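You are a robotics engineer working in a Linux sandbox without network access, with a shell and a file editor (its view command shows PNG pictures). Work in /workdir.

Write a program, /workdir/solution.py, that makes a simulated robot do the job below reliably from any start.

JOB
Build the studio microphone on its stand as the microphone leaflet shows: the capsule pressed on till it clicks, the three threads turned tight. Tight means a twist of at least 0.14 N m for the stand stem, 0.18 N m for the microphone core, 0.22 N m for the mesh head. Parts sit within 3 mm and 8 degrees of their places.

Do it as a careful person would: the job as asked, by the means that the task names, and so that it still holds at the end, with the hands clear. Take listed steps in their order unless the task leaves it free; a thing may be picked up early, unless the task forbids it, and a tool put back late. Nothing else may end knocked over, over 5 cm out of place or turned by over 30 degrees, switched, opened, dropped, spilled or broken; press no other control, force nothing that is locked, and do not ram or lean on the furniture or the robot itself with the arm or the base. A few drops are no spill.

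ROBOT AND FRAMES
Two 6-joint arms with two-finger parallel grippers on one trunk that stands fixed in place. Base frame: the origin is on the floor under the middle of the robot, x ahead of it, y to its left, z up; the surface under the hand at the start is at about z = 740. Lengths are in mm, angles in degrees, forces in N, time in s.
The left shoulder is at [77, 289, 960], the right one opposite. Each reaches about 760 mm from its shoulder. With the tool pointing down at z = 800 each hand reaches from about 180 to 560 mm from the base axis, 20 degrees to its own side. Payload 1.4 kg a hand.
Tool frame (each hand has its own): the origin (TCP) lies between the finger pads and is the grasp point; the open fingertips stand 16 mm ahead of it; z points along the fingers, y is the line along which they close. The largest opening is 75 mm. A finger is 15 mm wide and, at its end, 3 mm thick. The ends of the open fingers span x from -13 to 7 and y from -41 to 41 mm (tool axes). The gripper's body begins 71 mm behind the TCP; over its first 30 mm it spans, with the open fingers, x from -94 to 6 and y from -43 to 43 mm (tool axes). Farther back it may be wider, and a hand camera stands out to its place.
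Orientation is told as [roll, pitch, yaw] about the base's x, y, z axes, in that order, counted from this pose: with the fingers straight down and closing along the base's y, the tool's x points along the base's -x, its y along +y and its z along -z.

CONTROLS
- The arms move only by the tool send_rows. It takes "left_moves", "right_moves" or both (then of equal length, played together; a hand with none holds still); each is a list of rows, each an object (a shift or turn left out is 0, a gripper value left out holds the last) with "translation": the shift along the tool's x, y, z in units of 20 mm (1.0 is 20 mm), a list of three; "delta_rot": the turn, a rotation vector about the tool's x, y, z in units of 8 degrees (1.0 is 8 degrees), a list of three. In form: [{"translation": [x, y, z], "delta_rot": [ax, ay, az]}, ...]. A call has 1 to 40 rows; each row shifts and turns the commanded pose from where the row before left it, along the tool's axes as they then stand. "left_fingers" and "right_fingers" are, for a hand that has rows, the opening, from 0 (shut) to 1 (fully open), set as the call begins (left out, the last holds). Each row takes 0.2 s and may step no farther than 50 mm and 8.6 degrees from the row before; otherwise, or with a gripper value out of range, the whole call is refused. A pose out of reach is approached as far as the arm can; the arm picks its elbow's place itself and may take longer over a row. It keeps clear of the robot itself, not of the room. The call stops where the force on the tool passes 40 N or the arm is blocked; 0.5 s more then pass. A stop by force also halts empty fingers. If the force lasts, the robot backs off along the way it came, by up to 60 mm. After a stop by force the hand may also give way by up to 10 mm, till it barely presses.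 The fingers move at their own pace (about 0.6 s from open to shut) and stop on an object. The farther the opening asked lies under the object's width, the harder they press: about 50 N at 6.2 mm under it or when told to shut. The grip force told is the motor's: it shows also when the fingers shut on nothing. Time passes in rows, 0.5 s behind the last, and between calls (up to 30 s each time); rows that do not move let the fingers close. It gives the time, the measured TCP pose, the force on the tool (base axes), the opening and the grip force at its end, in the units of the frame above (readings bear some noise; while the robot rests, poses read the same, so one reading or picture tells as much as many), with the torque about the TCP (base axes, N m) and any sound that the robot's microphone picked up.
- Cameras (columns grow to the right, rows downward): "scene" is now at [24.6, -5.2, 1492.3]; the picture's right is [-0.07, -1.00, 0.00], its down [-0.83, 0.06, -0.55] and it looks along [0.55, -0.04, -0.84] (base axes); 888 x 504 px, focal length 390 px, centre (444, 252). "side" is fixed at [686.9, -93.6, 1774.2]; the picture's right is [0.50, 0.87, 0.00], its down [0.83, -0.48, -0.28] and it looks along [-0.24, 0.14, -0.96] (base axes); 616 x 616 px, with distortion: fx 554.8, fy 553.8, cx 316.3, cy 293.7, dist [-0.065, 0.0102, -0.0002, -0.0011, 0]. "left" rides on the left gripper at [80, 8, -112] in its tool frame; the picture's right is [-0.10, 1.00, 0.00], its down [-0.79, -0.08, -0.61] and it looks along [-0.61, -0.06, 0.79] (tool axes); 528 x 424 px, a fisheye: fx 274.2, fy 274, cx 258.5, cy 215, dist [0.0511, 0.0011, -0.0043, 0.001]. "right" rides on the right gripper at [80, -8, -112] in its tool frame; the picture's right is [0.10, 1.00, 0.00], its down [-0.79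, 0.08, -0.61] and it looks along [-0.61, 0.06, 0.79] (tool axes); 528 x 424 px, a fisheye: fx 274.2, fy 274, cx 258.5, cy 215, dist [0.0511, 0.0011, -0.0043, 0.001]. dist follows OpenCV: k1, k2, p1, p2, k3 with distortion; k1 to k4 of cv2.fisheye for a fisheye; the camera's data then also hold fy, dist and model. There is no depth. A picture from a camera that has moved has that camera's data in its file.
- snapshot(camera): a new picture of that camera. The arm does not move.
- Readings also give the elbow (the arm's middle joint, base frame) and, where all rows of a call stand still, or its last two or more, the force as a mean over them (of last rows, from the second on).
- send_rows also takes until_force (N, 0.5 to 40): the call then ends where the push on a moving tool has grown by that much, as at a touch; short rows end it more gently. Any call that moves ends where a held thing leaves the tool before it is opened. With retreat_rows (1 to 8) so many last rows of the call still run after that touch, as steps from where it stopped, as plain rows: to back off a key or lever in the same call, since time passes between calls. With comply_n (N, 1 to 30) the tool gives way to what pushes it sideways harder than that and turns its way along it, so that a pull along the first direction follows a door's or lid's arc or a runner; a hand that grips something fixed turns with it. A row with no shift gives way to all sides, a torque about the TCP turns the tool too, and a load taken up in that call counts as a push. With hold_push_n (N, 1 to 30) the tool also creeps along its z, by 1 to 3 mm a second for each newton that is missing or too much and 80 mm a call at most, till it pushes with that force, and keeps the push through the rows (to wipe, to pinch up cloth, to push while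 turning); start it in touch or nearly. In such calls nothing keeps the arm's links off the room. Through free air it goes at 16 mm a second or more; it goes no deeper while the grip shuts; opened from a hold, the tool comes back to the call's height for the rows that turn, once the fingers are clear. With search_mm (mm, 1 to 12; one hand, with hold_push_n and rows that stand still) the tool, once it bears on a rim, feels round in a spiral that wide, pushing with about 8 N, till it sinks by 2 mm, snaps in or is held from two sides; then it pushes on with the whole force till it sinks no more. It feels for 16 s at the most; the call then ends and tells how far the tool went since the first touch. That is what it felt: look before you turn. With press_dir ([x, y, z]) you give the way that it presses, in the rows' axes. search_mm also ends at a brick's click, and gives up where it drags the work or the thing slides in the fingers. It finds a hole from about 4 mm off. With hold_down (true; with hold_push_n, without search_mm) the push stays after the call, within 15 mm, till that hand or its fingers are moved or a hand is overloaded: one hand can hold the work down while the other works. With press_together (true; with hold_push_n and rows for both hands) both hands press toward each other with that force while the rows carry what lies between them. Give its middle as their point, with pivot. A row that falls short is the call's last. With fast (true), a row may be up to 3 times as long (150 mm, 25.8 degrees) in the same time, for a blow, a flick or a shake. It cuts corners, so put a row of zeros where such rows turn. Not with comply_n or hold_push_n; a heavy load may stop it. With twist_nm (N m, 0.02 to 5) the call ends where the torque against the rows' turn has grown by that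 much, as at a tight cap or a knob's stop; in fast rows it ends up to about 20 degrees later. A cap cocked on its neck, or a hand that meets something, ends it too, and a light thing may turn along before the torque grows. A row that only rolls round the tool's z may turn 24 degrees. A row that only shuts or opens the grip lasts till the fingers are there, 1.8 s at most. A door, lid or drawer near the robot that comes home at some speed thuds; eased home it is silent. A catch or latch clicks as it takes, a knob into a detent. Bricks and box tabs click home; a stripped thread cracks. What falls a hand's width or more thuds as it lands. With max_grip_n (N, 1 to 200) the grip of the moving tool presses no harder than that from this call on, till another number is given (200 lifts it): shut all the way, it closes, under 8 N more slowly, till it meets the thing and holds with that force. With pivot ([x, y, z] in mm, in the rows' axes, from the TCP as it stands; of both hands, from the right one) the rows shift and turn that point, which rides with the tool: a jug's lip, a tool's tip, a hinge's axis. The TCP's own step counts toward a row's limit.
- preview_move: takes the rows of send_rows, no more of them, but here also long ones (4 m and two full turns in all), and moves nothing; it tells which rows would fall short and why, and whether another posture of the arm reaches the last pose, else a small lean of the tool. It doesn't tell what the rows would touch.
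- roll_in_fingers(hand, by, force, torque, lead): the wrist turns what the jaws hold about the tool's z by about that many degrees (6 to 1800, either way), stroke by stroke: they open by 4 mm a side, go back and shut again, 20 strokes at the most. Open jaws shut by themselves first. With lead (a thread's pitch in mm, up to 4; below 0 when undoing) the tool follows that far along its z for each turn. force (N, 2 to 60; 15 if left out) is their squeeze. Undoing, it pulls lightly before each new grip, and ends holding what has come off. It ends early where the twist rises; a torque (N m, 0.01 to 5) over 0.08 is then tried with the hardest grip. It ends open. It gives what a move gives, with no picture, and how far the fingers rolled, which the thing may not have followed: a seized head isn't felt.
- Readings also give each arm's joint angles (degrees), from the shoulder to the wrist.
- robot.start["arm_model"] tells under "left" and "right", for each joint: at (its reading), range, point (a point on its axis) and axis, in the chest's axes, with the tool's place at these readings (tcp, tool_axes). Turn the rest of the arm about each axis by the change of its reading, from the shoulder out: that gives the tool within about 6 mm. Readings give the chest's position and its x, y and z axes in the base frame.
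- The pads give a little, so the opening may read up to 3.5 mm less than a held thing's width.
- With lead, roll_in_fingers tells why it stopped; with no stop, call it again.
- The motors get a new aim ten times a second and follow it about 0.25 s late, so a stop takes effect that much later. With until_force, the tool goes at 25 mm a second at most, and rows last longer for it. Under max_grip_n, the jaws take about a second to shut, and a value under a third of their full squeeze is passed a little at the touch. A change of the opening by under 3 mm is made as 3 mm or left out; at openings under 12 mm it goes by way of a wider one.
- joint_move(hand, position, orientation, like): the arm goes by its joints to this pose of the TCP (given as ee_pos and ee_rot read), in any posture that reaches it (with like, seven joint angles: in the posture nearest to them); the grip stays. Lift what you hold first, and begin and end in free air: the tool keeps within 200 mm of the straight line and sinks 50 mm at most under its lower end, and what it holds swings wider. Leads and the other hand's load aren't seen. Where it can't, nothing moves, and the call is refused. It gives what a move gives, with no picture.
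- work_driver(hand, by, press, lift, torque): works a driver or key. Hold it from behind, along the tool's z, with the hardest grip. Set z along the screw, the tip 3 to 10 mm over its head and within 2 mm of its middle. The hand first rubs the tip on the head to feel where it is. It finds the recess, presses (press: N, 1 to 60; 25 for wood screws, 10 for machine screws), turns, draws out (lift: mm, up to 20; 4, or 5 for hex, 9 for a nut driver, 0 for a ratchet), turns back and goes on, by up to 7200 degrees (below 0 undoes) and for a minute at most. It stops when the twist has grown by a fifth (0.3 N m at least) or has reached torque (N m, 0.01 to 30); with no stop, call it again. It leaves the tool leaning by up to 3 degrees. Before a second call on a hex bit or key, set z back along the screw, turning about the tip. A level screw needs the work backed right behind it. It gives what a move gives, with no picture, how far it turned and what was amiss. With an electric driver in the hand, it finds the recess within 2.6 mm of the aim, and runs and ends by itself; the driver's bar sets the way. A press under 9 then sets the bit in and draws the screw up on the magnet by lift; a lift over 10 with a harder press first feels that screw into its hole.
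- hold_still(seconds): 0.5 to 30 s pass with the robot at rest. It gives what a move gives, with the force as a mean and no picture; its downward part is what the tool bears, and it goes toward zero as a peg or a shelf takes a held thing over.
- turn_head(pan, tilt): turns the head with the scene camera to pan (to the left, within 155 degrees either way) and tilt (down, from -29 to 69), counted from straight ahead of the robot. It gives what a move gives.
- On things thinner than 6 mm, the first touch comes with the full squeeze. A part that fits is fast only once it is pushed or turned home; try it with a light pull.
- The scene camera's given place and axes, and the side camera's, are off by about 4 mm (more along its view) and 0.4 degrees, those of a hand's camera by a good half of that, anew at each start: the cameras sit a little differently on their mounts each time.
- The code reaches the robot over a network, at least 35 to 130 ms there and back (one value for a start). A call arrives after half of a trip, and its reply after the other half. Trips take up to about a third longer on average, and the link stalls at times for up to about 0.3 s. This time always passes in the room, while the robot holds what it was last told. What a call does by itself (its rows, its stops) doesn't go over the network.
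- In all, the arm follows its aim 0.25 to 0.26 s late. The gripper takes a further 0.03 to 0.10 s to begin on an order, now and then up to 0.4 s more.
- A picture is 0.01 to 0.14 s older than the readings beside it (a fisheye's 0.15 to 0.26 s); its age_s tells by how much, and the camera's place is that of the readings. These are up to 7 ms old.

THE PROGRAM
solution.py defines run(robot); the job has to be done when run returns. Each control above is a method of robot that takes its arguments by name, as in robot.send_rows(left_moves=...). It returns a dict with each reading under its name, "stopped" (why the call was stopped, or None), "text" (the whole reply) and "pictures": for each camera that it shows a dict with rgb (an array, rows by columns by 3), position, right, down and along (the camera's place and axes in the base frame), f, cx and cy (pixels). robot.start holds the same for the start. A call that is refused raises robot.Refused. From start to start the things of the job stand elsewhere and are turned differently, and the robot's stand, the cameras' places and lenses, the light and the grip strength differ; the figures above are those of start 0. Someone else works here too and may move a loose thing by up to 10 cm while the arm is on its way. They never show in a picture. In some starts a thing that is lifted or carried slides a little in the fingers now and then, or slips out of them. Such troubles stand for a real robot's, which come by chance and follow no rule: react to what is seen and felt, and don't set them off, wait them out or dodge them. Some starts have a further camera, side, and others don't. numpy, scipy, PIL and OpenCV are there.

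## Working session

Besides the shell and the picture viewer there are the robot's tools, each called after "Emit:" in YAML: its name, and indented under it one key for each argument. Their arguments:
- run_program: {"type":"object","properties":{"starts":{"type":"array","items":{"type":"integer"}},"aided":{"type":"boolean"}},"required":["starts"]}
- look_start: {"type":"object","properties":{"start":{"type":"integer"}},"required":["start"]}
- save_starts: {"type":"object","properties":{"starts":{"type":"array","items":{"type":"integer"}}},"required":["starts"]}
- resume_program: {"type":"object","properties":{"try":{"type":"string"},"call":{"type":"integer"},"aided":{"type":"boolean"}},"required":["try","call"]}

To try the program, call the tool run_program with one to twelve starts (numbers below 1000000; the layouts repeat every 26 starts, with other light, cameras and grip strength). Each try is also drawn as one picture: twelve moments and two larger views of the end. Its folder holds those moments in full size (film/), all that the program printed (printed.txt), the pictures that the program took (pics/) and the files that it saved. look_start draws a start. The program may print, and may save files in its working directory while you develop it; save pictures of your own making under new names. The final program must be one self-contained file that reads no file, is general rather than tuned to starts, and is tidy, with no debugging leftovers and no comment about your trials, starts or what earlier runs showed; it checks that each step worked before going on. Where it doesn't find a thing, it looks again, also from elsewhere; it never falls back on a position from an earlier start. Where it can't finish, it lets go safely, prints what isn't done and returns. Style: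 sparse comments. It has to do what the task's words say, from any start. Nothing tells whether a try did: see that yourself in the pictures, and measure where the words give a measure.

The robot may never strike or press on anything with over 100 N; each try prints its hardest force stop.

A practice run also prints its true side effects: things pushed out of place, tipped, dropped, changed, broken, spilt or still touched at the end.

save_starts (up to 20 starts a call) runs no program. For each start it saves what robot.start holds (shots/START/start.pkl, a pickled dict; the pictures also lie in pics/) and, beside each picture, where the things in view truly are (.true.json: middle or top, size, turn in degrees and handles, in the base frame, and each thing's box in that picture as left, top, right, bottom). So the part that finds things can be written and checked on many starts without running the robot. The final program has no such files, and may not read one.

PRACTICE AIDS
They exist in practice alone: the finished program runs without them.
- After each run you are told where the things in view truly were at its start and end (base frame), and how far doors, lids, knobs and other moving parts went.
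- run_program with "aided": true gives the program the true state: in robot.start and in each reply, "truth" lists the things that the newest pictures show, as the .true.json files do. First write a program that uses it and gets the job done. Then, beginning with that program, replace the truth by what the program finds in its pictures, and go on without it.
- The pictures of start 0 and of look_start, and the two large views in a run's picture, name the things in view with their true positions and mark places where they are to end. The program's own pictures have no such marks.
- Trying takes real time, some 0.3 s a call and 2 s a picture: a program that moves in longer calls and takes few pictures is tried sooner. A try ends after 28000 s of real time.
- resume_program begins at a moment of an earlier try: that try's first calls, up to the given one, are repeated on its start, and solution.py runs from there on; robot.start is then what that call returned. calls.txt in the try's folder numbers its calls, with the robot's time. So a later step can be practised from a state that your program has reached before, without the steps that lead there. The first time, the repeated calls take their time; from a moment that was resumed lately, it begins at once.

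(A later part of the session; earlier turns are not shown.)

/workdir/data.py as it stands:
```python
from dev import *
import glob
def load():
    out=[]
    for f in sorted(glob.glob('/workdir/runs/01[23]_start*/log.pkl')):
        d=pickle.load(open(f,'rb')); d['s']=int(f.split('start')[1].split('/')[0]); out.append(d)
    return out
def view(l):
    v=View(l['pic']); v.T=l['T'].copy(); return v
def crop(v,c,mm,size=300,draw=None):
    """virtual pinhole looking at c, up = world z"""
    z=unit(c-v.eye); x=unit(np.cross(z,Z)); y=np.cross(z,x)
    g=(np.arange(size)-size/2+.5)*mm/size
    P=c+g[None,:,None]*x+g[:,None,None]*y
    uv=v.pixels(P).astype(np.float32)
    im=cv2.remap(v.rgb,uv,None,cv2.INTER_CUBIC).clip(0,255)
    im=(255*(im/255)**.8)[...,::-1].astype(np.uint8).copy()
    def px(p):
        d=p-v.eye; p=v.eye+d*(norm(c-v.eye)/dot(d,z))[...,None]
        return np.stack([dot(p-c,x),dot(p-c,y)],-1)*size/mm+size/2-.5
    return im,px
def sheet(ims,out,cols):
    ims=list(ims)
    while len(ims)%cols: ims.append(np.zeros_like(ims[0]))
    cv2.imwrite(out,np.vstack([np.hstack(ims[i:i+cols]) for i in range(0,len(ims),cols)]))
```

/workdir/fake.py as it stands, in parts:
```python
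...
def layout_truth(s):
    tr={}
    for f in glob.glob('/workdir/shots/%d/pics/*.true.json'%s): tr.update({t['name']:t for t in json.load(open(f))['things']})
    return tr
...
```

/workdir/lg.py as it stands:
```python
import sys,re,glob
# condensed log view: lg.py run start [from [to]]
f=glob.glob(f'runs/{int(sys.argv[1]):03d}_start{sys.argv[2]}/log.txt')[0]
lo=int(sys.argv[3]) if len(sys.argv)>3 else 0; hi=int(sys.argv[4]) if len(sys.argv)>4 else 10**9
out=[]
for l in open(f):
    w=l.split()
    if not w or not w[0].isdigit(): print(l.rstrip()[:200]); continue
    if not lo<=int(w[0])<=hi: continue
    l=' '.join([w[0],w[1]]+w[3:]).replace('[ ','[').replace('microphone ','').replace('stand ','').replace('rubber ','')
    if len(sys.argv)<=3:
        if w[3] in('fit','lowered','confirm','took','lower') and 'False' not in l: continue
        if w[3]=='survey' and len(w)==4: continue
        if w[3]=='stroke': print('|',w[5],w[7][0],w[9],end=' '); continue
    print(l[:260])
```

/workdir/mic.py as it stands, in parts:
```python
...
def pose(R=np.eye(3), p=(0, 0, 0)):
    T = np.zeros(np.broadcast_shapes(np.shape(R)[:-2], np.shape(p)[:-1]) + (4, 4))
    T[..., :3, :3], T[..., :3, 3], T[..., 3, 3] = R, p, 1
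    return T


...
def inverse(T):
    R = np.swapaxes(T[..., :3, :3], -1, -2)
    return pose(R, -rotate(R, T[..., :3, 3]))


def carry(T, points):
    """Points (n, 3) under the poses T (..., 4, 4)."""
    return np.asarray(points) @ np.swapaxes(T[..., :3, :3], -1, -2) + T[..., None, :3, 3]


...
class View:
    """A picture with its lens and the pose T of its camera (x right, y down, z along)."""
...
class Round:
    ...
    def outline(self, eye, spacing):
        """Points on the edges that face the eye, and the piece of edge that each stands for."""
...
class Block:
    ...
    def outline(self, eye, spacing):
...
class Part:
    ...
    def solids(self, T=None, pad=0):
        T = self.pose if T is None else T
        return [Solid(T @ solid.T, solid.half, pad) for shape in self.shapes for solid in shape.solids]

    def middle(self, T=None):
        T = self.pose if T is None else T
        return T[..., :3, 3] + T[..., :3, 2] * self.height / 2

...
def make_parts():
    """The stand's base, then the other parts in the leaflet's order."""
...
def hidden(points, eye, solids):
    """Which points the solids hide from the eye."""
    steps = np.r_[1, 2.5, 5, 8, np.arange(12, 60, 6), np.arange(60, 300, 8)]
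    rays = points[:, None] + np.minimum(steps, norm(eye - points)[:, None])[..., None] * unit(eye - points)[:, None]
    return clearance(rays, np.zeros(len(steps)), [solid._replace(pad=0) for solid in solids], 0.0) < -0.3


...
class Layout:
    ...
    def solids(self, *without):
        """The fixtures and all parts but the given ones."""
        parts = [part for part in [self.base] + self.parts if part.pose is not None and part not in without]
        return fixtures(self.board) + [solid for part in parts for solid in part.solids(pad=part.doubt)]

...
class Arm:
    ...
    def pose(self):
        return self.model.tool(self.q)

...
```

```bash
cd /workdir; for s in 0 8 13; do echo "== $s"; awk '/plan pop/,/DONE pop/' runs/038_start$s/log.txt | sed 's/pop shield//; s/  */ /g; s/\[ /[/g' | cut -d' ' -f1,2,4- | cut -c1-190 | head -34; done; ls t3*.py t4*.py; head -30 t40.py
```

```text
== 0
 760 1503 plan right lean 70 w 12 [93.2 0. 45.2] cost 0.0 spin 0 None
 763 1509 confirm True err [3.3 -0. -0.9] 2deg TRUE [543. -310. 852.] y-90 t2
 767 1514 took w 13.2 lean 70.0 [92.8 0. 46.2] F 28.5
 772 1528 fit prior [-1.7 -0. 33.6] tilt [0.1 0.1] -> [-7. -0.4 34.5] tilt [1.3 0.3] e 0.93 c 0.77 anch [0.1 -0.4 0.2] [0. -0.2 0.4] TRUE [-6. 0. 33.9] y-90 t2
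 778 1540 fit prior [0.9 -0.3 19.8] tilt [-0.2 -0. ] -> [2.2 -0.7 20.7] tilt [0.3 0.2] e 0.94 c 0.54 anch [0.1 0. 0.2] [0.2 -0.2 0.4] TRUE [3. 0. 19.9] y-90 t0
 781 1546 lower from [0.1 0.7 20.3] tilt [-0.1 -0.1]
 788 1556 lowered [-0.7 -0.6 13.9] tilt [-0.3 0. ] effort [1.7 0.5 -5. 0. 0. -0. ]
 790 1560 fit prior [-0.9 1.9 14.9] tilt [-0.5 0.1] -> [-1.3 0.9 15.2] tilt [-0.2 -0.1] e 0.91 c 0.47 anch [-0.1 0.6 -0.2] [0. -0.2 0.4] TRUE [-1. 1. 13.9] y-90 t1
 793 1568 fit prior [-2.6 1. 13.6] tilt [0.8 0. ] -> [-1.7 0.6 14. ] tilt [-0.3 -0.1] e 0.87 c 0.40 anch [0. -0.4 0. ] [0. -0. 0.] TRUE [-1. 1. 12.9] y-89 t1
 799 1584 fit prior [0.7 -0.4 24.5] tilt [-0.6 0.3] -> [0.7 -0.7 24.1] tilt [-1.9 0.3] e 0.93 c 0.49 anch [-0.1 0.4 -0.2] [0. -0.1 0.2] TRUE [1. 0. 22.9] y-90 t2
 805 1595 fit prior [0.1 -0.8 20.1] tilt [-0.1 0.1] -> [0.5 -1.1 19.8] tilt [-0.4 0.1] e 0.89 c 0.61 anch [0. -0.2 0. ] [0.2 -0.2 0.4] TRUE [1. 0. 18.9] y-90 t0
 806 1598 lower from [0. -0.7 19.9] tilt [0. 0.1]
 818 1614 lowered [-0.4 -0. 0.4] tilt [-0.2 0.1] effort [1.2 0.4 -5.1 0. 0. -0.1]
 820 1618 fit prior [-1. 1.3 1.9] tilt [-0.4 0.1] -> [-1.3 1. 4.6] tilt [-0.4 0.2] e 0.93 c 0.59 anch [0.1 0. 0.4] [0.2 -0.1 0.2] TRUE [0. 1. 0.9] y-90 t0
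 826 1631 fit prior [0. 0. 0.] tilt [0. 0.] -> [-0.7 0.7 2.4] tilt [-0.1 -0.2] e 1.01 c 0.77 anch [0. -1. 0.] [0. -0. 0.] TRUE [0. 2. 0.9] y-90 t0
 826 1631 reach right lean 60 [76.4 0. 53.8] 12
 835 1650 took w 13.2 lean 60.2 [77.8 -0. 53.6] F 29.2
 835 1650 lower from [-0.4 0.5 2.4] tilt [0.1 -0.3]
 837 1655 lowered [-0.2 -0.1 1.4] tilt [-0.2 -0.2] effort [1.4 0.8 -2.9 -0.1 -0.1 -0.1]
 843 1668 fit prior [0. 0. 0.] tilt [0. 0.] -> [2.2 1.2 0.2] tilt [1.7 -0.2] e 1.02 c 0.54 anch [0. -0.2 0. ] [-0. 0.1 -0.2] TRUE [3. 1. 0.9] y-92 t2
 843 1668 DONE TRUE [3. 1. 0.9] y-92 t2 real 1668
== 8
 757 1457 plan right lean 70 w 12 [93.2 0. 45.2] cost 0.0 spin 0 None
 760 1463 confirm True err [4.4 -0.4 -0.9] 0deg TRUE [543. -210. 852.] y-90 t2
 765 1471 took w 13.3 lean 69.9 [93.5 -0. 45.8] F 27.1
 771 1486 fit prior [-2.9 3.3 34.9] tilt [-0.4 0.3] -> [-7.3 2.6 34.5] tilt [-0.9 0.1] e 1.00 c 0.82 anch [-0.2 -0.6 -0.3] [0.4 -0.1 0.2] TRUE [-7. 3. 33.9] y-89 t1
 776 1495 fit prior [-0.9 -1.2 19.3] tilt [-0.2 0.1] -> [2.2 -0.7 20.7] tilt [0.5 0.8] e 0.93 c 0.77 anch [0.1 -0.8 0. ] [0.4 0. 0. ] TRUE [3. -1. 18.9] y-89 t1
 781 1506 fit prior [-1.3 3.6 20.4] tilt [-0.1 -0.1] -> [-1.4 2.7 18.4] tilt [-0.4 -0.3] e 0.94 c 0.86 anch [0. -0.2 0. ] [0.6 -0.1 0.2] TRUE [-1. 3. 18.9] y-88 t1
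 782 1509 lower from [-1.3 1.5 19.8] tilt [0. -0.]
 796 1531 lowered [-0.6 -0.3 -0.2] tilt [-0.1 -0. ] effort [1.6 0.4 -3.5 -0. 0.1 -0. ]
 798 1535 fit prior [-0.6 0.3 1. ] tilt [-0.5 0.1] -> [-1.3 -0.6 0.9] tilt [-0.5 -0.2] e 0.97 c 0.77 anch [0.1 -0.6 0.2] [0. -0.1 0.2] TRUE [0. 0. 0.9] y-88 t0
 804 1547 fit prior [0. 0. 0.] tilt [0. 0.] -> [-0.3 -0.2 1. ] tilt [-0.1 -0.1] e 1.16 c 0.68 anch [-0.4 0.2 -0.7] [0.4 -0.1 0.2] TRUE [0. 0. 0.9] y-90 t0
 804 1547 DONE TRUE [0. 0. 0.9] y-90 t0 real 1547
== 13
 691 1394 plan right lean 70 w 12 [93.2 0. 45.2] cost 0.0 spin 0 None
 694 1399 confirm True err [8.2 -4.2 -0.9] 0deg TRUE [493. -360. 852.] y-90 t2
 699 1410 took w 13.5 lean 69.7 [92.2 -0. 44.8] F 26.9
 704 1430 fit prior [-1.3 1.3 30.9] tilt [0.5 1.1] -> [-7.7 1.1 34.1] tilt [-0. 1.8] e 0.93 c 0.47 anch [-0.6 4. -0.3] [0.4 0. 0. ] TRUE [-6. 3. 32.9] y-89 t2
 710 1442 fit prior [-3.5 2.8 18.8] tilt [-0.2 0.2] -> [-1.1 1.7 20.4] tilt [1.1 0.3] e 0.85 c 0.85 anch [0. -0.6 0. ] [0.4 -0.2 0.4] TRUE [0. 3. 18.9] y-89 t1
 713 1449 lower from [-3. 1.3 20.1] tilt [0. -0.]
 718 1457 lowered [1.1 1.8 17.2] tilt [-0.5 -0.4] effort [0.1 -0.2 -4.9 0.1 0.1 -0.1]
 720 1461 fit prior [0.3 4.1 18.7] tilt [-1. -0.3] -> [0.7 3.1 18.5] tilt [-1. -0.4] e 0.88 c 0.45 anch [0.1 0. 0.2] [0.8 -0.2 0.4] TRUE [2. 4. 16.9] y-88 t1
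 723 1469 fit prior [-1.2 3.3 18.2] tilt [-0.9 -0.2] -> [-0.6 2.5 18.2] tilt [-0.4 -0.1] e 0.85 c 0.71 anch [-1. -0.3 -2.2] [0.4 -0.1 0.2] TRUE [2. 3. 16.9] y-88 t0
 728 1481 fit prior [0.9 0.8 20.5] tilt [0.1 0.1] -> [0.2 -0.3 20.6] tilt [0.1 -0.1] e 0.88 c 0.57 anch [0.1 0.2 0.2] [-1. -0. 0.] TRUE [2. 1. 18.9] y-88 t0
 728 1481 lower from [0.2 -0.3 20.6] tilt [0.1 -0.1]
 734 1492 lowered [-0.4 -0.1 15.6] tilt [-0.3 -0.1] effort [2.4 0.3 -5.2 0. -0. 0.1]
 736 1496 fit prior [-0.4 1. 16.9] tilt [-0.6 0. ] -> [-0.4 0.3 16.6] tilt [0.2 -0. ] e 0.85 c 0.57 anch [0.1 0. 0.2] [0.2 0.1 -0.2] TRUE [1. 1. 14.9] y-88 t0
 739 1504 fit prior [-1.6 0.1 17.7] tilt [0.6 0.2] -> [-1.6 -0.6 15.6] tilt [0.3 0.3] e 0.88 c 0.58 anch [0.2 -0.2 0.4] [1. -0.1 0.4] TRUE [0. 0. 15.9] y-88 t1
 743 1512 fit prior [1. 0.6 20.6] tilt [0. -0.] -> [0.9 -0.2 22.8] tilt [0.2 0.2] e 0.91 c 0.48 anch [-0.1 0.2 -0.2] [-0.6 0.2 -0.4] TRUE [3. 1. 20.9] y-88 t0
 748 1523 fit prior [1. 1.4 20.5] tilt [0. -0.2] -> [1.5 0.3 20.2] tilt [-0.4 -0.5] e 0.89 c 0.60 anch [0. 0. 0.] [0.8 -0.1 0.2] TRUE [3. 2. 18.9] y-88 t1
 751 1530 lower from [0.4 0.2 20.2] tilt [0. -0.1]
 757 1540 lowered [1.6 -0.2 15.4] tilt [-0.5 -0.1] effort [2. 0.4 -5.4 0. 0. -0. ]
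 759 1544 fit prior [2.6 1.4 16.1] tilt [-0.8 0.1] -> [1.7 0.7 16.2] tilt [1.4 0.4] e 0.88 c 0.63 anch [-0.2 0.4 -0.4] [-1. -0. 0.] TRUE [4. 2. 14.9] y-88 t2
 762 1551 fit prior [0.4 0.7 18.4] tilt [1.9 0.7] -> [0.2 -0.5 18.5] tilt [2. 0.5] e 0.86 c 0.65 anch [-0.2 0.4 -0.4] [-0.6 0.1 -0.2] TRUE [2. 1. 16.9] y-88 t2
 768 1563 fit prior [-2.2 3.6 19.2] tilt [0.1 0.4] -> [-0.6 2.8 24.9] tilt [0.2 0.5] e 0.84 c 0.60 anch [-0. 0.4 0. ] [1.6 0. 0. ] TRUE [1. 3. 17.9] y-88 t0
 774 1580 fit prior [2.4 2.8 24.1] tilt [-0.7 -0.7] -> [1.5 1.8 17.9] tilt [0. -0.7] e 0.88 c 0.78 anch [-0.2 0.6 -0.4] [-0.6 -0. 0. ] TRUE [4. 3. 16.9] y-88 t1
 779 1595 fit prior [-0.7 2.1 17.1] tilt [0.5 0.4] -> [-1.1 0.4 17.5] tilt [1. -0.5] e 0.89 c 0.74 anch [-0.3 0.2 -0.6] [-0.6 -0. 0. ] TRUE [1. 2. 15.9] y-88 t1
 782 1602 lower from [-0.8 1. 18.6] tilt [0.1 0.3]
 787 1611 lowered [-0.2 1.3 15.4] tilt [-0.4 -0.2] effort [1.4 -0.2 -5.1 0.1 0.1 0.1]
 789 1615 fit prior [0.4 1.3 16.1] tilt [-0.7 0. ] -> [0.1 1.4 16. ] tilt [0.3 0.7] e 0.89 c 0.62 anch [-0.2 0.2 -0.6] [-0.6 0.1 -0.2] TRUE [2. 3. 14.9] y-88 t1
 792 1623 fit prior [-0.5 2. 15.2] tilt [1.2 1.1] -> [-0.5 1.2 15.1] tilt [0.4 1. ] e 0.89 c 0.58 anch [-0.1 -0. -0.4] [-0.2 -0.1 0.2] TRUE [2. 2. 13.9] y-89 t1
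 795 1630 fit prior [-1.2 1.7 21. ] tilt [-0.1 0.2] -> [-1.1 0.8 21.1] tilt [0.1 -0.3] e 0.91 c 0.68 anch [-0.2 0.4 -0.4] [-0.2 -0.1 0.2] TRUE [1. 2. 19.9] y-89 t0
 797 1635 lower from [-0.9 0.8 20.6] tilt [0.1 -0. ]
 811 1669 lowered [-0.6 -0. 1.7] tilt [-0.6 -0.6] effort [1.4 -0.5 -4.2 0. 0.1 0.2]
 813 1673 fit prior [-0.6 0.3 2. ] tilt [-1. -0.2] -> [-2.1 0.1 -1.4] tilt [-1. 0.] e 0.99 c 0.66 anch [0.1 -0.6 0. ] [0. -0.2 0.4] TRUE [0. 1. 0.9] y-89 t0
 819 1688 fit prior [0. 0. 0.] tilt [0. 0.] -> [-1. 0.5 2.7] tilt [-0.8 -0.2] e 0.92 c 0.40 anch [-0.1 -0.6 -0.4] [0.9 -0.4 0.2] TRUE [-1. 1. 0.9] y-89 t0
 819 1688 reach right lean 60 [76.4 0. 53.8] 12
 822 1698 withdraw ght, self.obstacles(arm))[-1]) | ~~~~~~~~~~~^^^^^^^^^^^^^^^^^^^^^^^^^^^^^^^^^^^^^^^^^^^^^^^^^^^^^^ | File "/workdir/mic.py", line 1682, in travel | arm.follow(arm.route(go
t3.py
t30.py
t31.py
t32.py
t33.py
t34.py
t35.py
t36.py
t37.py
t38.py
t4.py
t40.py
t41.py
t42.py
t43.py
t44.py
t45.py
from dev import *
np.set_printoptions(precision=2)
st=pickle.load(open('shots/3/start.pkl','rb')); ch=Chain(st,'left')
L=pickle.load(open('runs/036_start3/fr.pkl','rb'))
for k,(tag,c0,rows,q0,q1,dt) in enumerate(L):
    if tag in('step','dither') and k<80:
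        print(tag,'dc',rows[-1]-c0,'lead',rows[-1]-q1,'cart lead',step_between(ch.tool(q1),ch.tool(rows[-1])),'dt %.1f'%dt)
```

```bash
cd /workdir; grep -h "took" runs/03[48]_start*/log.txt | sed 's/  */ /g' | awk '{for(i=1;i<=NF;i++) if($i=="w") w=$(i+1); print $5,$6,w,$NF}' | sort | awk '{k=$1" "$2; a[k]=a[k]" "$(NF-1)"@"int($NF)} END{for(k in a) print k,a[k]}'; grep -h -B3 -A8 "confirm trim ring True err \[ *-\?1[0-9]" runs/038_start*/log.txt | cut -c1-200 | head -40; grep -h MOVED runs/03*_start*/log.txt | head; cat dev.py | head -70
```

```text
w 43.2  43.2@16
stem w  22.4@27 22.8@27
stand stem  22.5@26 22.6@25 22.6@26 22.8@29 23.0@27 23.0@27 23.1@27
sleeve w  42.2@19 42.3@16 42.5@16 43.2@16 43.2@19
mesh head  43.2@20 43.2@21 43.2@24 44.1@26
damper w  32.0@11
microphone core  35.0@28 35.0@29 35.1@27 35.1@27 35.3@26 35.4@26
rubber damper  31.6@11 31.8@9 32.0@10 32.0@9 32.4@8
ring w  44.8@16
capsule w  23.4@25 23.8@26 23.8@29 24.1@26
w 24.0  24.0@27
pop shield  13.2@28 13.2@29 13.3@27 13.5@26
core w  35.2@25 35.2@27
trim ring  43.2@15 43.6@16 44.7@15 44.9@19
shield w  13.2@28
head w  43.2@21
import sys,pickle,time
sys.path.insert(0,'/workdir')
from mic import *
np.set_printoptions(precision=1,suppress=True,linewidth=200)
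def truth(r):
    t=r.get('truth') or []
    if isinstance(t,dict): t=t['things']
    return {x['name']:x for x in t}
NAMES={'stand base':'microphone stand base','stand stem':'stand stem','rubber damper':'rubber damper','microphone core':'microphone core','sleeve':'microphone sleeve','trim ring':'trim ring','capsule':'microphone capsule','mesh head':'mesh head','pop shield':'pop shield'}
def truth_pose(part,t,sign=1,board=None):
    ax=about(Z,t['yaw']+90*sign)@about(Y,t['tilt'])@Z
    if board is not None and 5<t['tilt']<55:
        d=np.array(t['centre'][:2])-board[:2,3]; k=(BOARD_HALF-np.abs(d)).argmin()
        ax=np.sin(np.radians(t['tilt']))*np.eye(3)[k]*np.sign(d[k])+np.cos(np.radians(t['tilt']))*Z
    return part.around(np.array(t['centre'],float),ax)
def terr(part,T,t,off=0):
    """middle error, axis error (sign of heading unknown for lying parts)"""
    d=part.middle(T)-np.array(t['centre'])-off; a=T[:3,2]
    if t['tilt']<55: e=abs(angle_between(a*(np.sign(a[2]) if part.either_way else 1),Z)-t['tilt'])
    else:
        C=[about(Z,t['yaw']+90*s)@about(Y,t['tilt'])@Z for s in(1,-1)]
        e=min(angle_between(a*sg,c) for c in C for sg in((1,-1) if part.either_way else (1,)))
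    return d,e
```

```bash
cd /workdir; cat > t46.py <<'E'
from data import *
import sys
P={p.name:p for p in make_parts()}
def dview(w):
    v=View(w['raw']); v.T=w['T']; return v
def overlay(v,part,T,c,mm,size=420,others=()):
    im,px=crop(v,c,mm,size)
    for p,TT,col in [(part,T,(0,255,255))]+[(P[k],t,(255,255,0)) for k,t in others]:
        pts,_=p.outline(carry(inverse(TT),[v.eye])[0],mm/70)
        pts=pts[~hidden(pts,carry(inverse(TT),[v.eye])[0],p.solids(pose()))]
        for u in px(carry(TT,pts)): cv2.circle(im,tuple(np.round(u*4).astype(int)),2,col,-1,cv2.LINE_AA,2)
    return im
if __name__=='__main__':
    ims=[]
    for s,calls in ((0,(778,820)),(13,(768,819))):
        D=pickle.load(open('runs/038_start%d/dump.pkl'%s,'rb'))
        for d in D:
            if d['call'] in calls:
                T=d['found']; part=P[d['name']]
                for w in d['views']:
                    v=dview(w); ims.append(overlay(v,part,T,part.middle(T),260)); ims.append(overlay(v,part,T,T[:3,3]+[0,0,5],70,others=[('stand base',d['base'])]))
    sheet(ims,'pics/a.png',4)
E
python3 t46.py
```

```text
(no output)
```

View /workdir/pics/a.png

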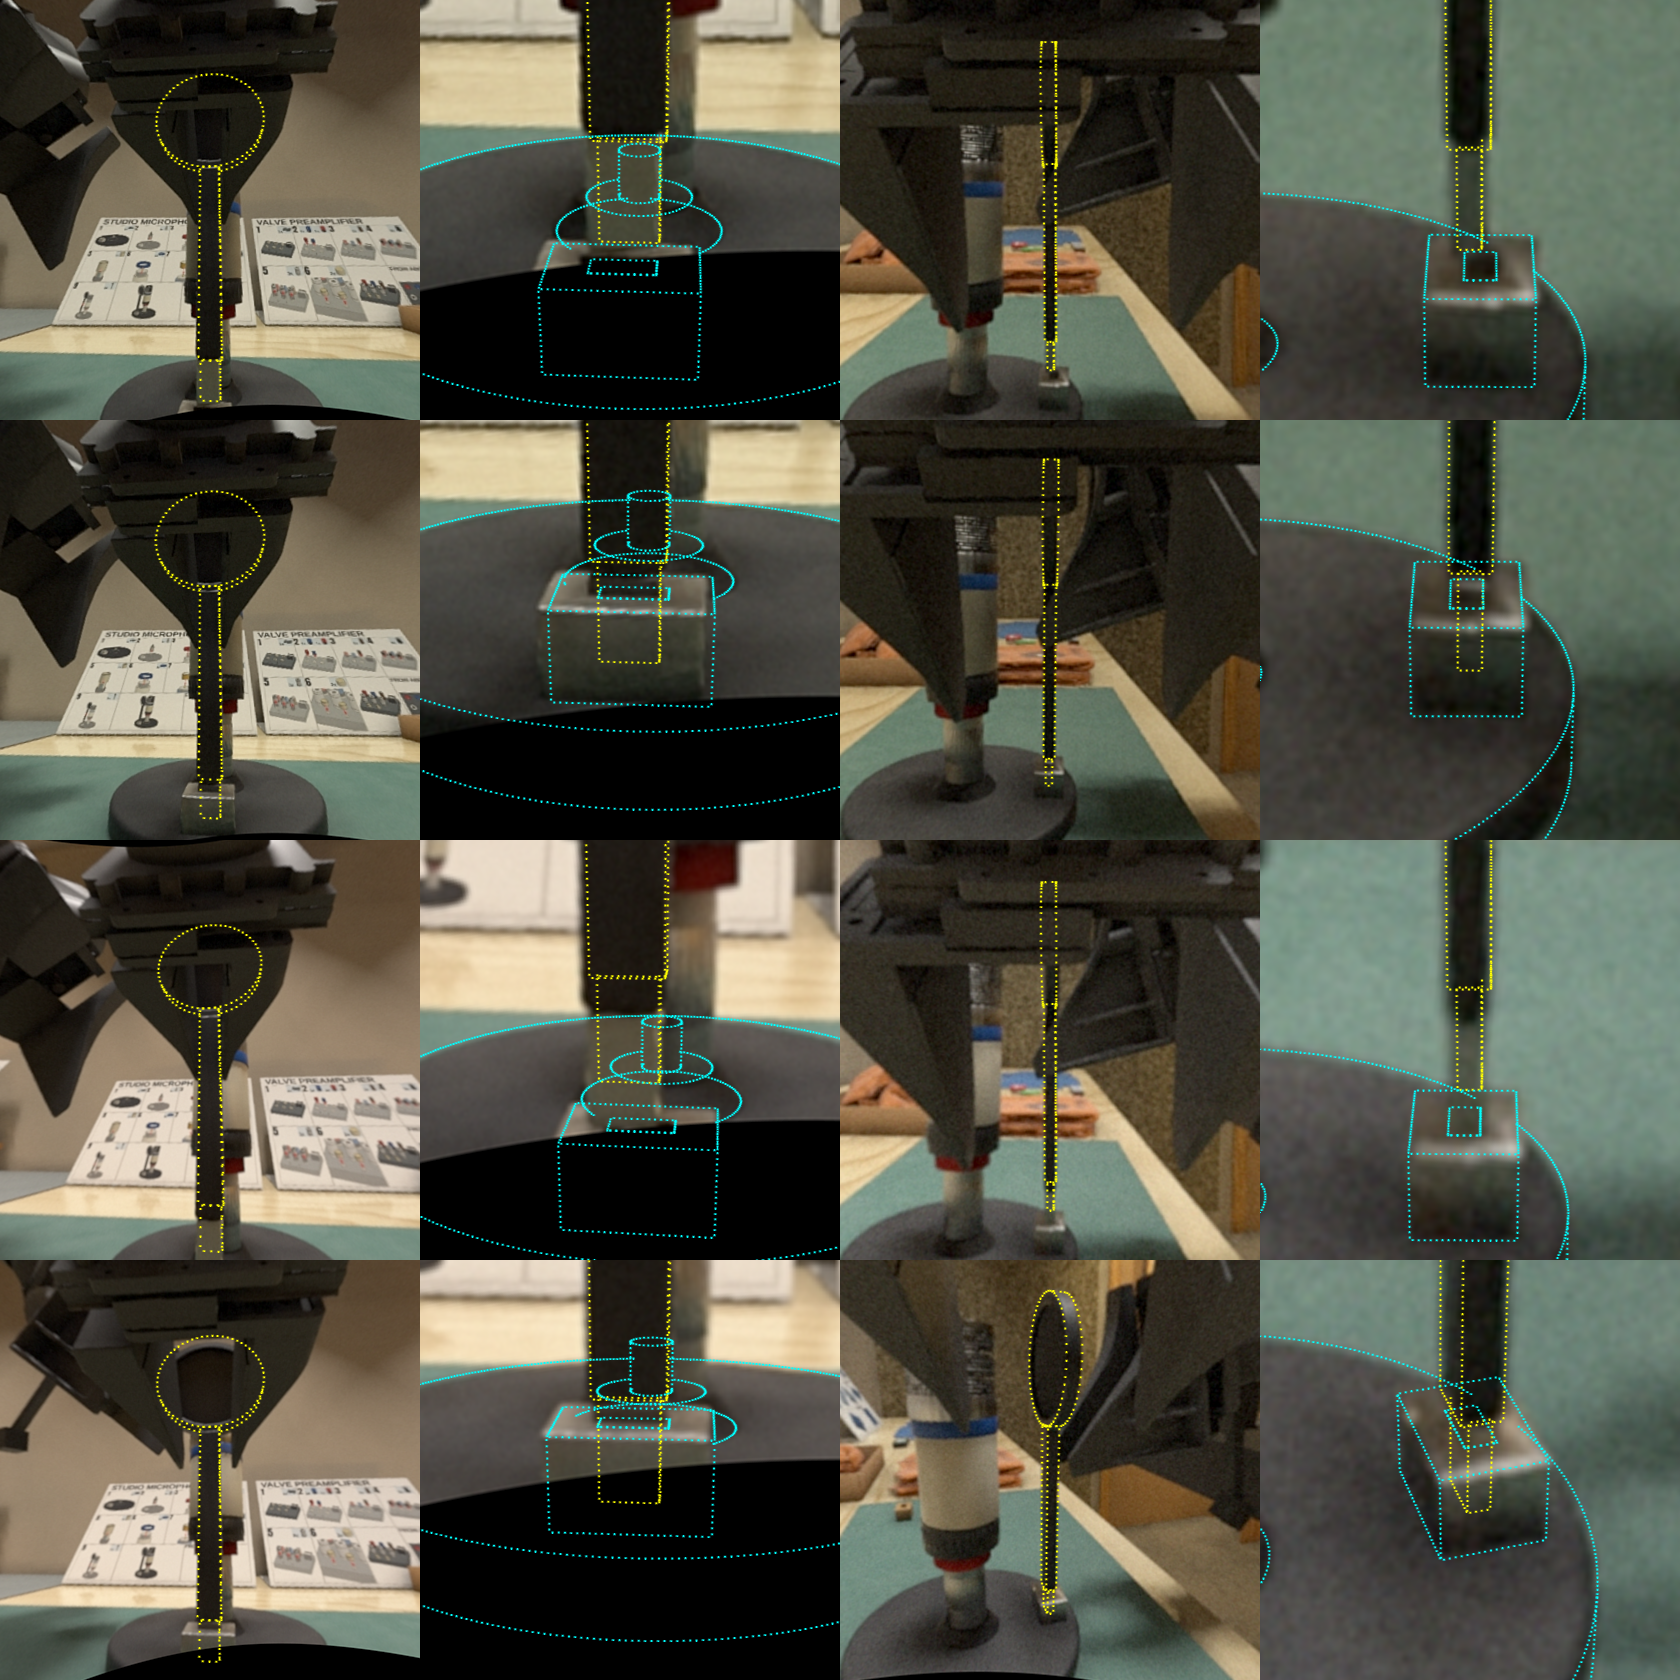

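```bash
cd /workdir; python3 - <<'E'
from fake import *
t=layout_truth(0)
for k,v in t.items(): print(k,v.get('size'),v.get('centre'),[x for x in v if x not in('size','centre','name','box')])
E
grep -h "confirm trim" runs/038_start*/log.txt | cut -c1-160;  grep -h -A6 "plan trim" runs/038_start3/log.txt | cut -c1-160
```

```text
rubber damper [34.0, 34.0, 10.0] [342.0, 180.0, 757.0] ['yaw', 'tilt', 'foot_top_z']
microphone sleeve [44.0, 44.0, 48.0] [645.0, 147.0, 762.0] ['yaw', 'tilt', 'foot_top_z']
trim ring [46.0, 46.0, 9.0] [329.0, -147.0, 754.0] ['yaw', 'tilt', 'foot_top_z']
pop shield [74.0, 8.0, 200.0] [542.0, -310.0, 852.0] ['yaw', 'tilt', 'foot_top_z']
stand stem [24.0, 24.0, 62.0] [342.0, 46.0, 764.0] ['yaw', 'tilt', 'foot_top_z']
microphone core [44.0, 44.0, 91.0] [639.0, 381.0, 760.0] ['yaw', 'tilt', 'foot_top_z']
microphone capsule [25.0, 25.0, 20.0] [602.0, -185.0, 762.0] ['yaw', 'tilt', 'foot_top_z']
mesh head [45.0, 45.0, 46.0] [401.0, -216.0, 775.0] ['yaw', 'tilt', 'foot_top_z']
microphone stand base [144.0, 144.0, 33.0] [480.0, -70.0, 768.0] ['yaw', 'tilt', 'foot_top_z']
microphone work board [620.0, 270.0, 28.0] [470.0, -70.0, 754.0] ['yaw', 'tilt', 'foot_top_z']
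folded orange t-shirt [189.0, 229.0, 21.0] [473.0, -506.0, 750.0] ['yaw', 'tilt', 'foot_top_z']
 456  955  934 confirm trim ring True err [-1.  -0.6 -0.2] 1deg TRUE [ 328. -147.  754.] y-130 t25
 461  969  946 confirm trim ring True err [-2.2 -5.3 -0.6] 1deg TRUE [ 328. -147.  754.] y-130 t25
 463  975  953 confirm trim ring True err [-1.5 -1.8  0.7] 0deg TRUE [ 328. -147.  754.] y-130 t25
 467  991  966 confirm trim ring True err [ 0.1 -2.1  2. ] 0deg TRUE [ 328. -147.  754.] y-130 t25
 410  828  808 confirm trim ring True err [ 2.6 -0.7  0.5] 0deg TRUE [ 402. -357.  756.] y-7 t0
 412  832  813 confirm trim ring True err [ 2.6 -0.9  0.5] 0deg TRUE [ 402. -357.  756.] y-7 t0
 684 1389 1482 confirm trim ring True err [-0.9  0.6  0.5] 0deg TRUE [ 411. -249.  756.] y107 t0
 688 1401 1489 confirm trim ring True err [-0.6 -0.1  0.5] 0deg TRUE [ 411. -249.  756.] y107 t0
 473  968  942 confirm trim ring True err [2.5 0.2 0.5] 0deg TRUE [ 381. -241.  756.] y-4 t0
 477  979  951 confirm trim ring True err [  7.4 -13.8   0.5] 0deg TRUE [ 381. -241.  756.] y-4 t0
 479  982  956 confirm trim ring True err [  3.4 -14.1   1.4] 2deg TRUE [ 381. -241.  756.] y-4 t0
 481  987  961 confirm trim ring True err [  7.6 -13.1   0.5] 0deg TRUE [ 381. -241.  756.] y-4 t0
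 483  991  966 confirm trim ring True err [  6.3 -10.4   0.5] 0deg TRUE [ 381. -241.  756.] y-4 t0
 485  994  971 confirm trim ring True err [  6.3 -10.4   0.5] 0deg TRUE [ 381. -241.  756.] y-4 t0
 500 1030 1000 confirm trim ring True err [2.  0.2 0.5] 0deg TRUE [ 383. -240.  756.] y-3 t0
 503 1036 1005 confirm trim ring True err [ 1.6 -0.7  0.5] 0deg TRUE [ 383. -240.  756.] y-3 t0
 684 1389 1482 plan trim ring left lean 50 w 46 [ 8.5  0.  17.3] cost 1.9 spin 300 None
 688 1401 1489 confirm trim ring True err [-0.6 -0.1  0.5] 0deg TRUE [ 411. -249.  756.] y107 t0
 692 1412 1495 took trim ring w 43.6 lean 50.0 [ 8.7 -0.  17.9] F 16.7
 697 1422 1505   fit trim ring prior [-1.6 -4.4 48. ] tilt [-0.4 -0.1] -> [-2.2 -4.1 50.9] tilt [ 1.2 -1. ] e 1.20 c 1.39 anch [-0.5 -0.6 -0.2] [-0.  0.  0.] TR
 702 1432 1515   fit trim ring prior [ 0.8  0.7 18.3] tilt [-0.2 -0.1] -> [ 0.5  1.5 18.4] tilt [-0.1 -0.2] e 1.03 c 1.26 anch [-0.7 -1.  -0.4] [-0.5  0.4  0.5]
 704 1440 1519  lower from [ 1.1  0.5 20.4] tilt [ 0.2 -0. ]
 710 1450 1530  lowered [-0.1  1.2  0.1] tilt [ 0.1 -0. ] effort [ 0.6 -0.7 -2.1 -0.  -0.   0. ]
```

```bash
cd /workdir; ls runs/038_start8/pics | grep -E "^4(7|8)" | grep png; sed -n '472,488p' runs/038_start8/calls.txt | cut -c1-150; python3 - <<'E'
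import cv2,glob,numpy as np
fs=sorted(glob.glob('runs/038_start8/pics/4[78]*.png'))[:6]
ims=[cv2.resize(cv2.imread(f)[::-1,::-1],(528,424)) for f in fs]
while len(ims)<6: ims.append(ims[0]*0)
cv2.imwrite('pics/a.png',np.vstack([np.hstack(ims[:3]),np.hstack(ims[3:6])]))
E
```

```text
471_left.png
480_left.png
481_right.png
487_left.png
488_right.png
472 967.8 s send_rows
473 967.9 s snapshot
474 971.9 s send_rows
475 972.6 s joint_move
476 979.3 s send_rows
477 979.4 s snapshot
478 982.4 s send_rows
479 982.5 s snapshot
480 987.0 s send_rows
481 987.0 s snapshot
482 991.3 s send_rows
483 991.3 s snapshot
484 994.2 s send_rows
485 994.3 s snapshot
486 998.2 s send_rows
487 1001.2 s send_rows
488 1002.9 s send_rows
```

View /workdir/pics/a.png

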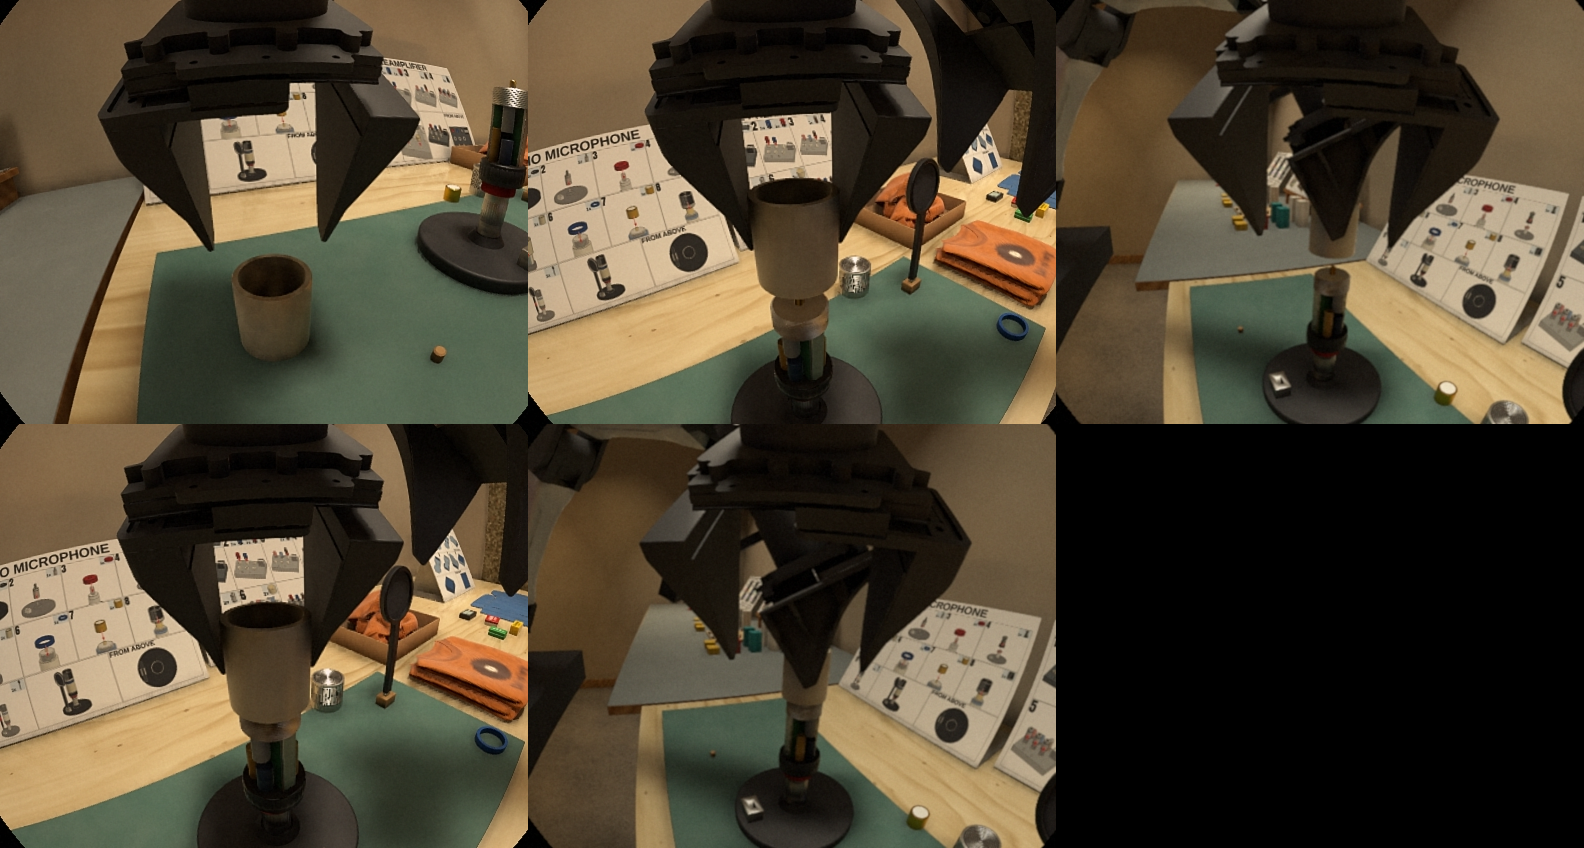

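```bash
cd /workdir; cat > pic.py <<'E'
import sys,glob,cv2,numpy as np,re
# pic.py RUN START call call ... -> pics/a.png (pictures of these snapshot calls)
d=glob.glob(f'runs/{int(sys.argv[1]):03d}_start{sys.argv[2]}')[0]
snaps=[int(l.split()[0]) for l in open(d+'/calls.txt') if 'snapshot' in l]
fs=sorted((f for f in glob.glob(d+'/pics/*.png') if not f.split('/')[-1].startswith('000')),key=lambda f:int(f.split('/')[-1].split('_')[0]))
assert len(fs)==len(snaps),(len(fs),len(snaps))
ims=[]
for c in map(int,sys.argv[3:]):
    k=max(i for i,s in enumerate(snaps) if s<=c); im=cv2.imread(fs[k])
    im=cv2.resize(im,(747,424))[:,110:638] if 'scene' in fs[k] else im[::-1,::-1]
    im=(255*(im/255.)**.75).astype(np.uint8).copy(); cv2.putText(im,'%d %s'%(snaps[k],fs[k].split('/')[-1]),(30,20),0,.6,(0,255,255),2); ims.append(im)
n=min(3,len(ims))
while len(ims)%n: ims.append(ims[0]*0)
cv2.imwrite('pics/a.png',np.vstack([np.hstack(ims[i:i+n]) for i in range(0,len(ims),n)]))
E
python3 pic.py 38 8 473 477 479 485 500 503; python3 lg.py 38 8 470 505 | cut -c1-170
```

```text
471 961 survey
473 968 confirm trim ring True err [2.5 0.2 0.5] 0deg TRUE [381. -241. 756.] y-4 t0
473 968 plan trim ring left lean 50 w 46 [8.5 0. 17.3] cost 1.9 spin 300 None
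477 979 confirm trim ring True err [7.4 -13.8 0.5] 0deg TRUE [381. -241. 756.] y-4 t0
477 979 plan trim ring left lean 50 w 46 [8.5 0. 17.3] cost 1.9 spin 300 None
479 982 confirm trim ring True err [3.4 -14.1 1.4] 2deg TRUE [381. -241. 756.] y-4 t0
479 982 plan trim ring left lean 50 w 46 [7. 0. 16.] cost 1.4 spin 150 None
481 987 confirm trim ring True err [7.6 -13.1 0.5] 0deg TRUE [381. -241. 756.] y-4 t0
481 987 plan trim ring left lean 50 w 46 [8.5 0. 17.3] cost 1.9 spin 300 None
483 991 confirm trim ring True err [6.3 -10.4 0.5] 0deg TRUE [381. -241. 756.] y-4 t0
483 991 plan trim ring left lean 50 w 46 [8.5 0. 17.3] cost 1.9 spin 120 None
485 994 confirm trim ring True err [6.3 -10.4 0.5] 0deg TRUE [381. -241. 756.] y-4 t0
491 1013 withdraw Traceback (most recent call last): | File "/workdir/devrun.py", line 33, in g | r=f(*a,**k) | File "/workdir/mic.py", line 1324, in take | self.squeeze(
500 1030 confirm trim ring True err [2. 0.2 0.5] 0deg TRUE [383. -240. 756.] y-3 t0
500 1030 plan trim ring right lean 40 w 46 [8.3 0. 17.5] cost 1.9 spin 190 None
503 1036 confirm trim ring True err [1.6 -0.7 0.5] 0deg TRUE [383. -240. 756.] y-3 t0
```

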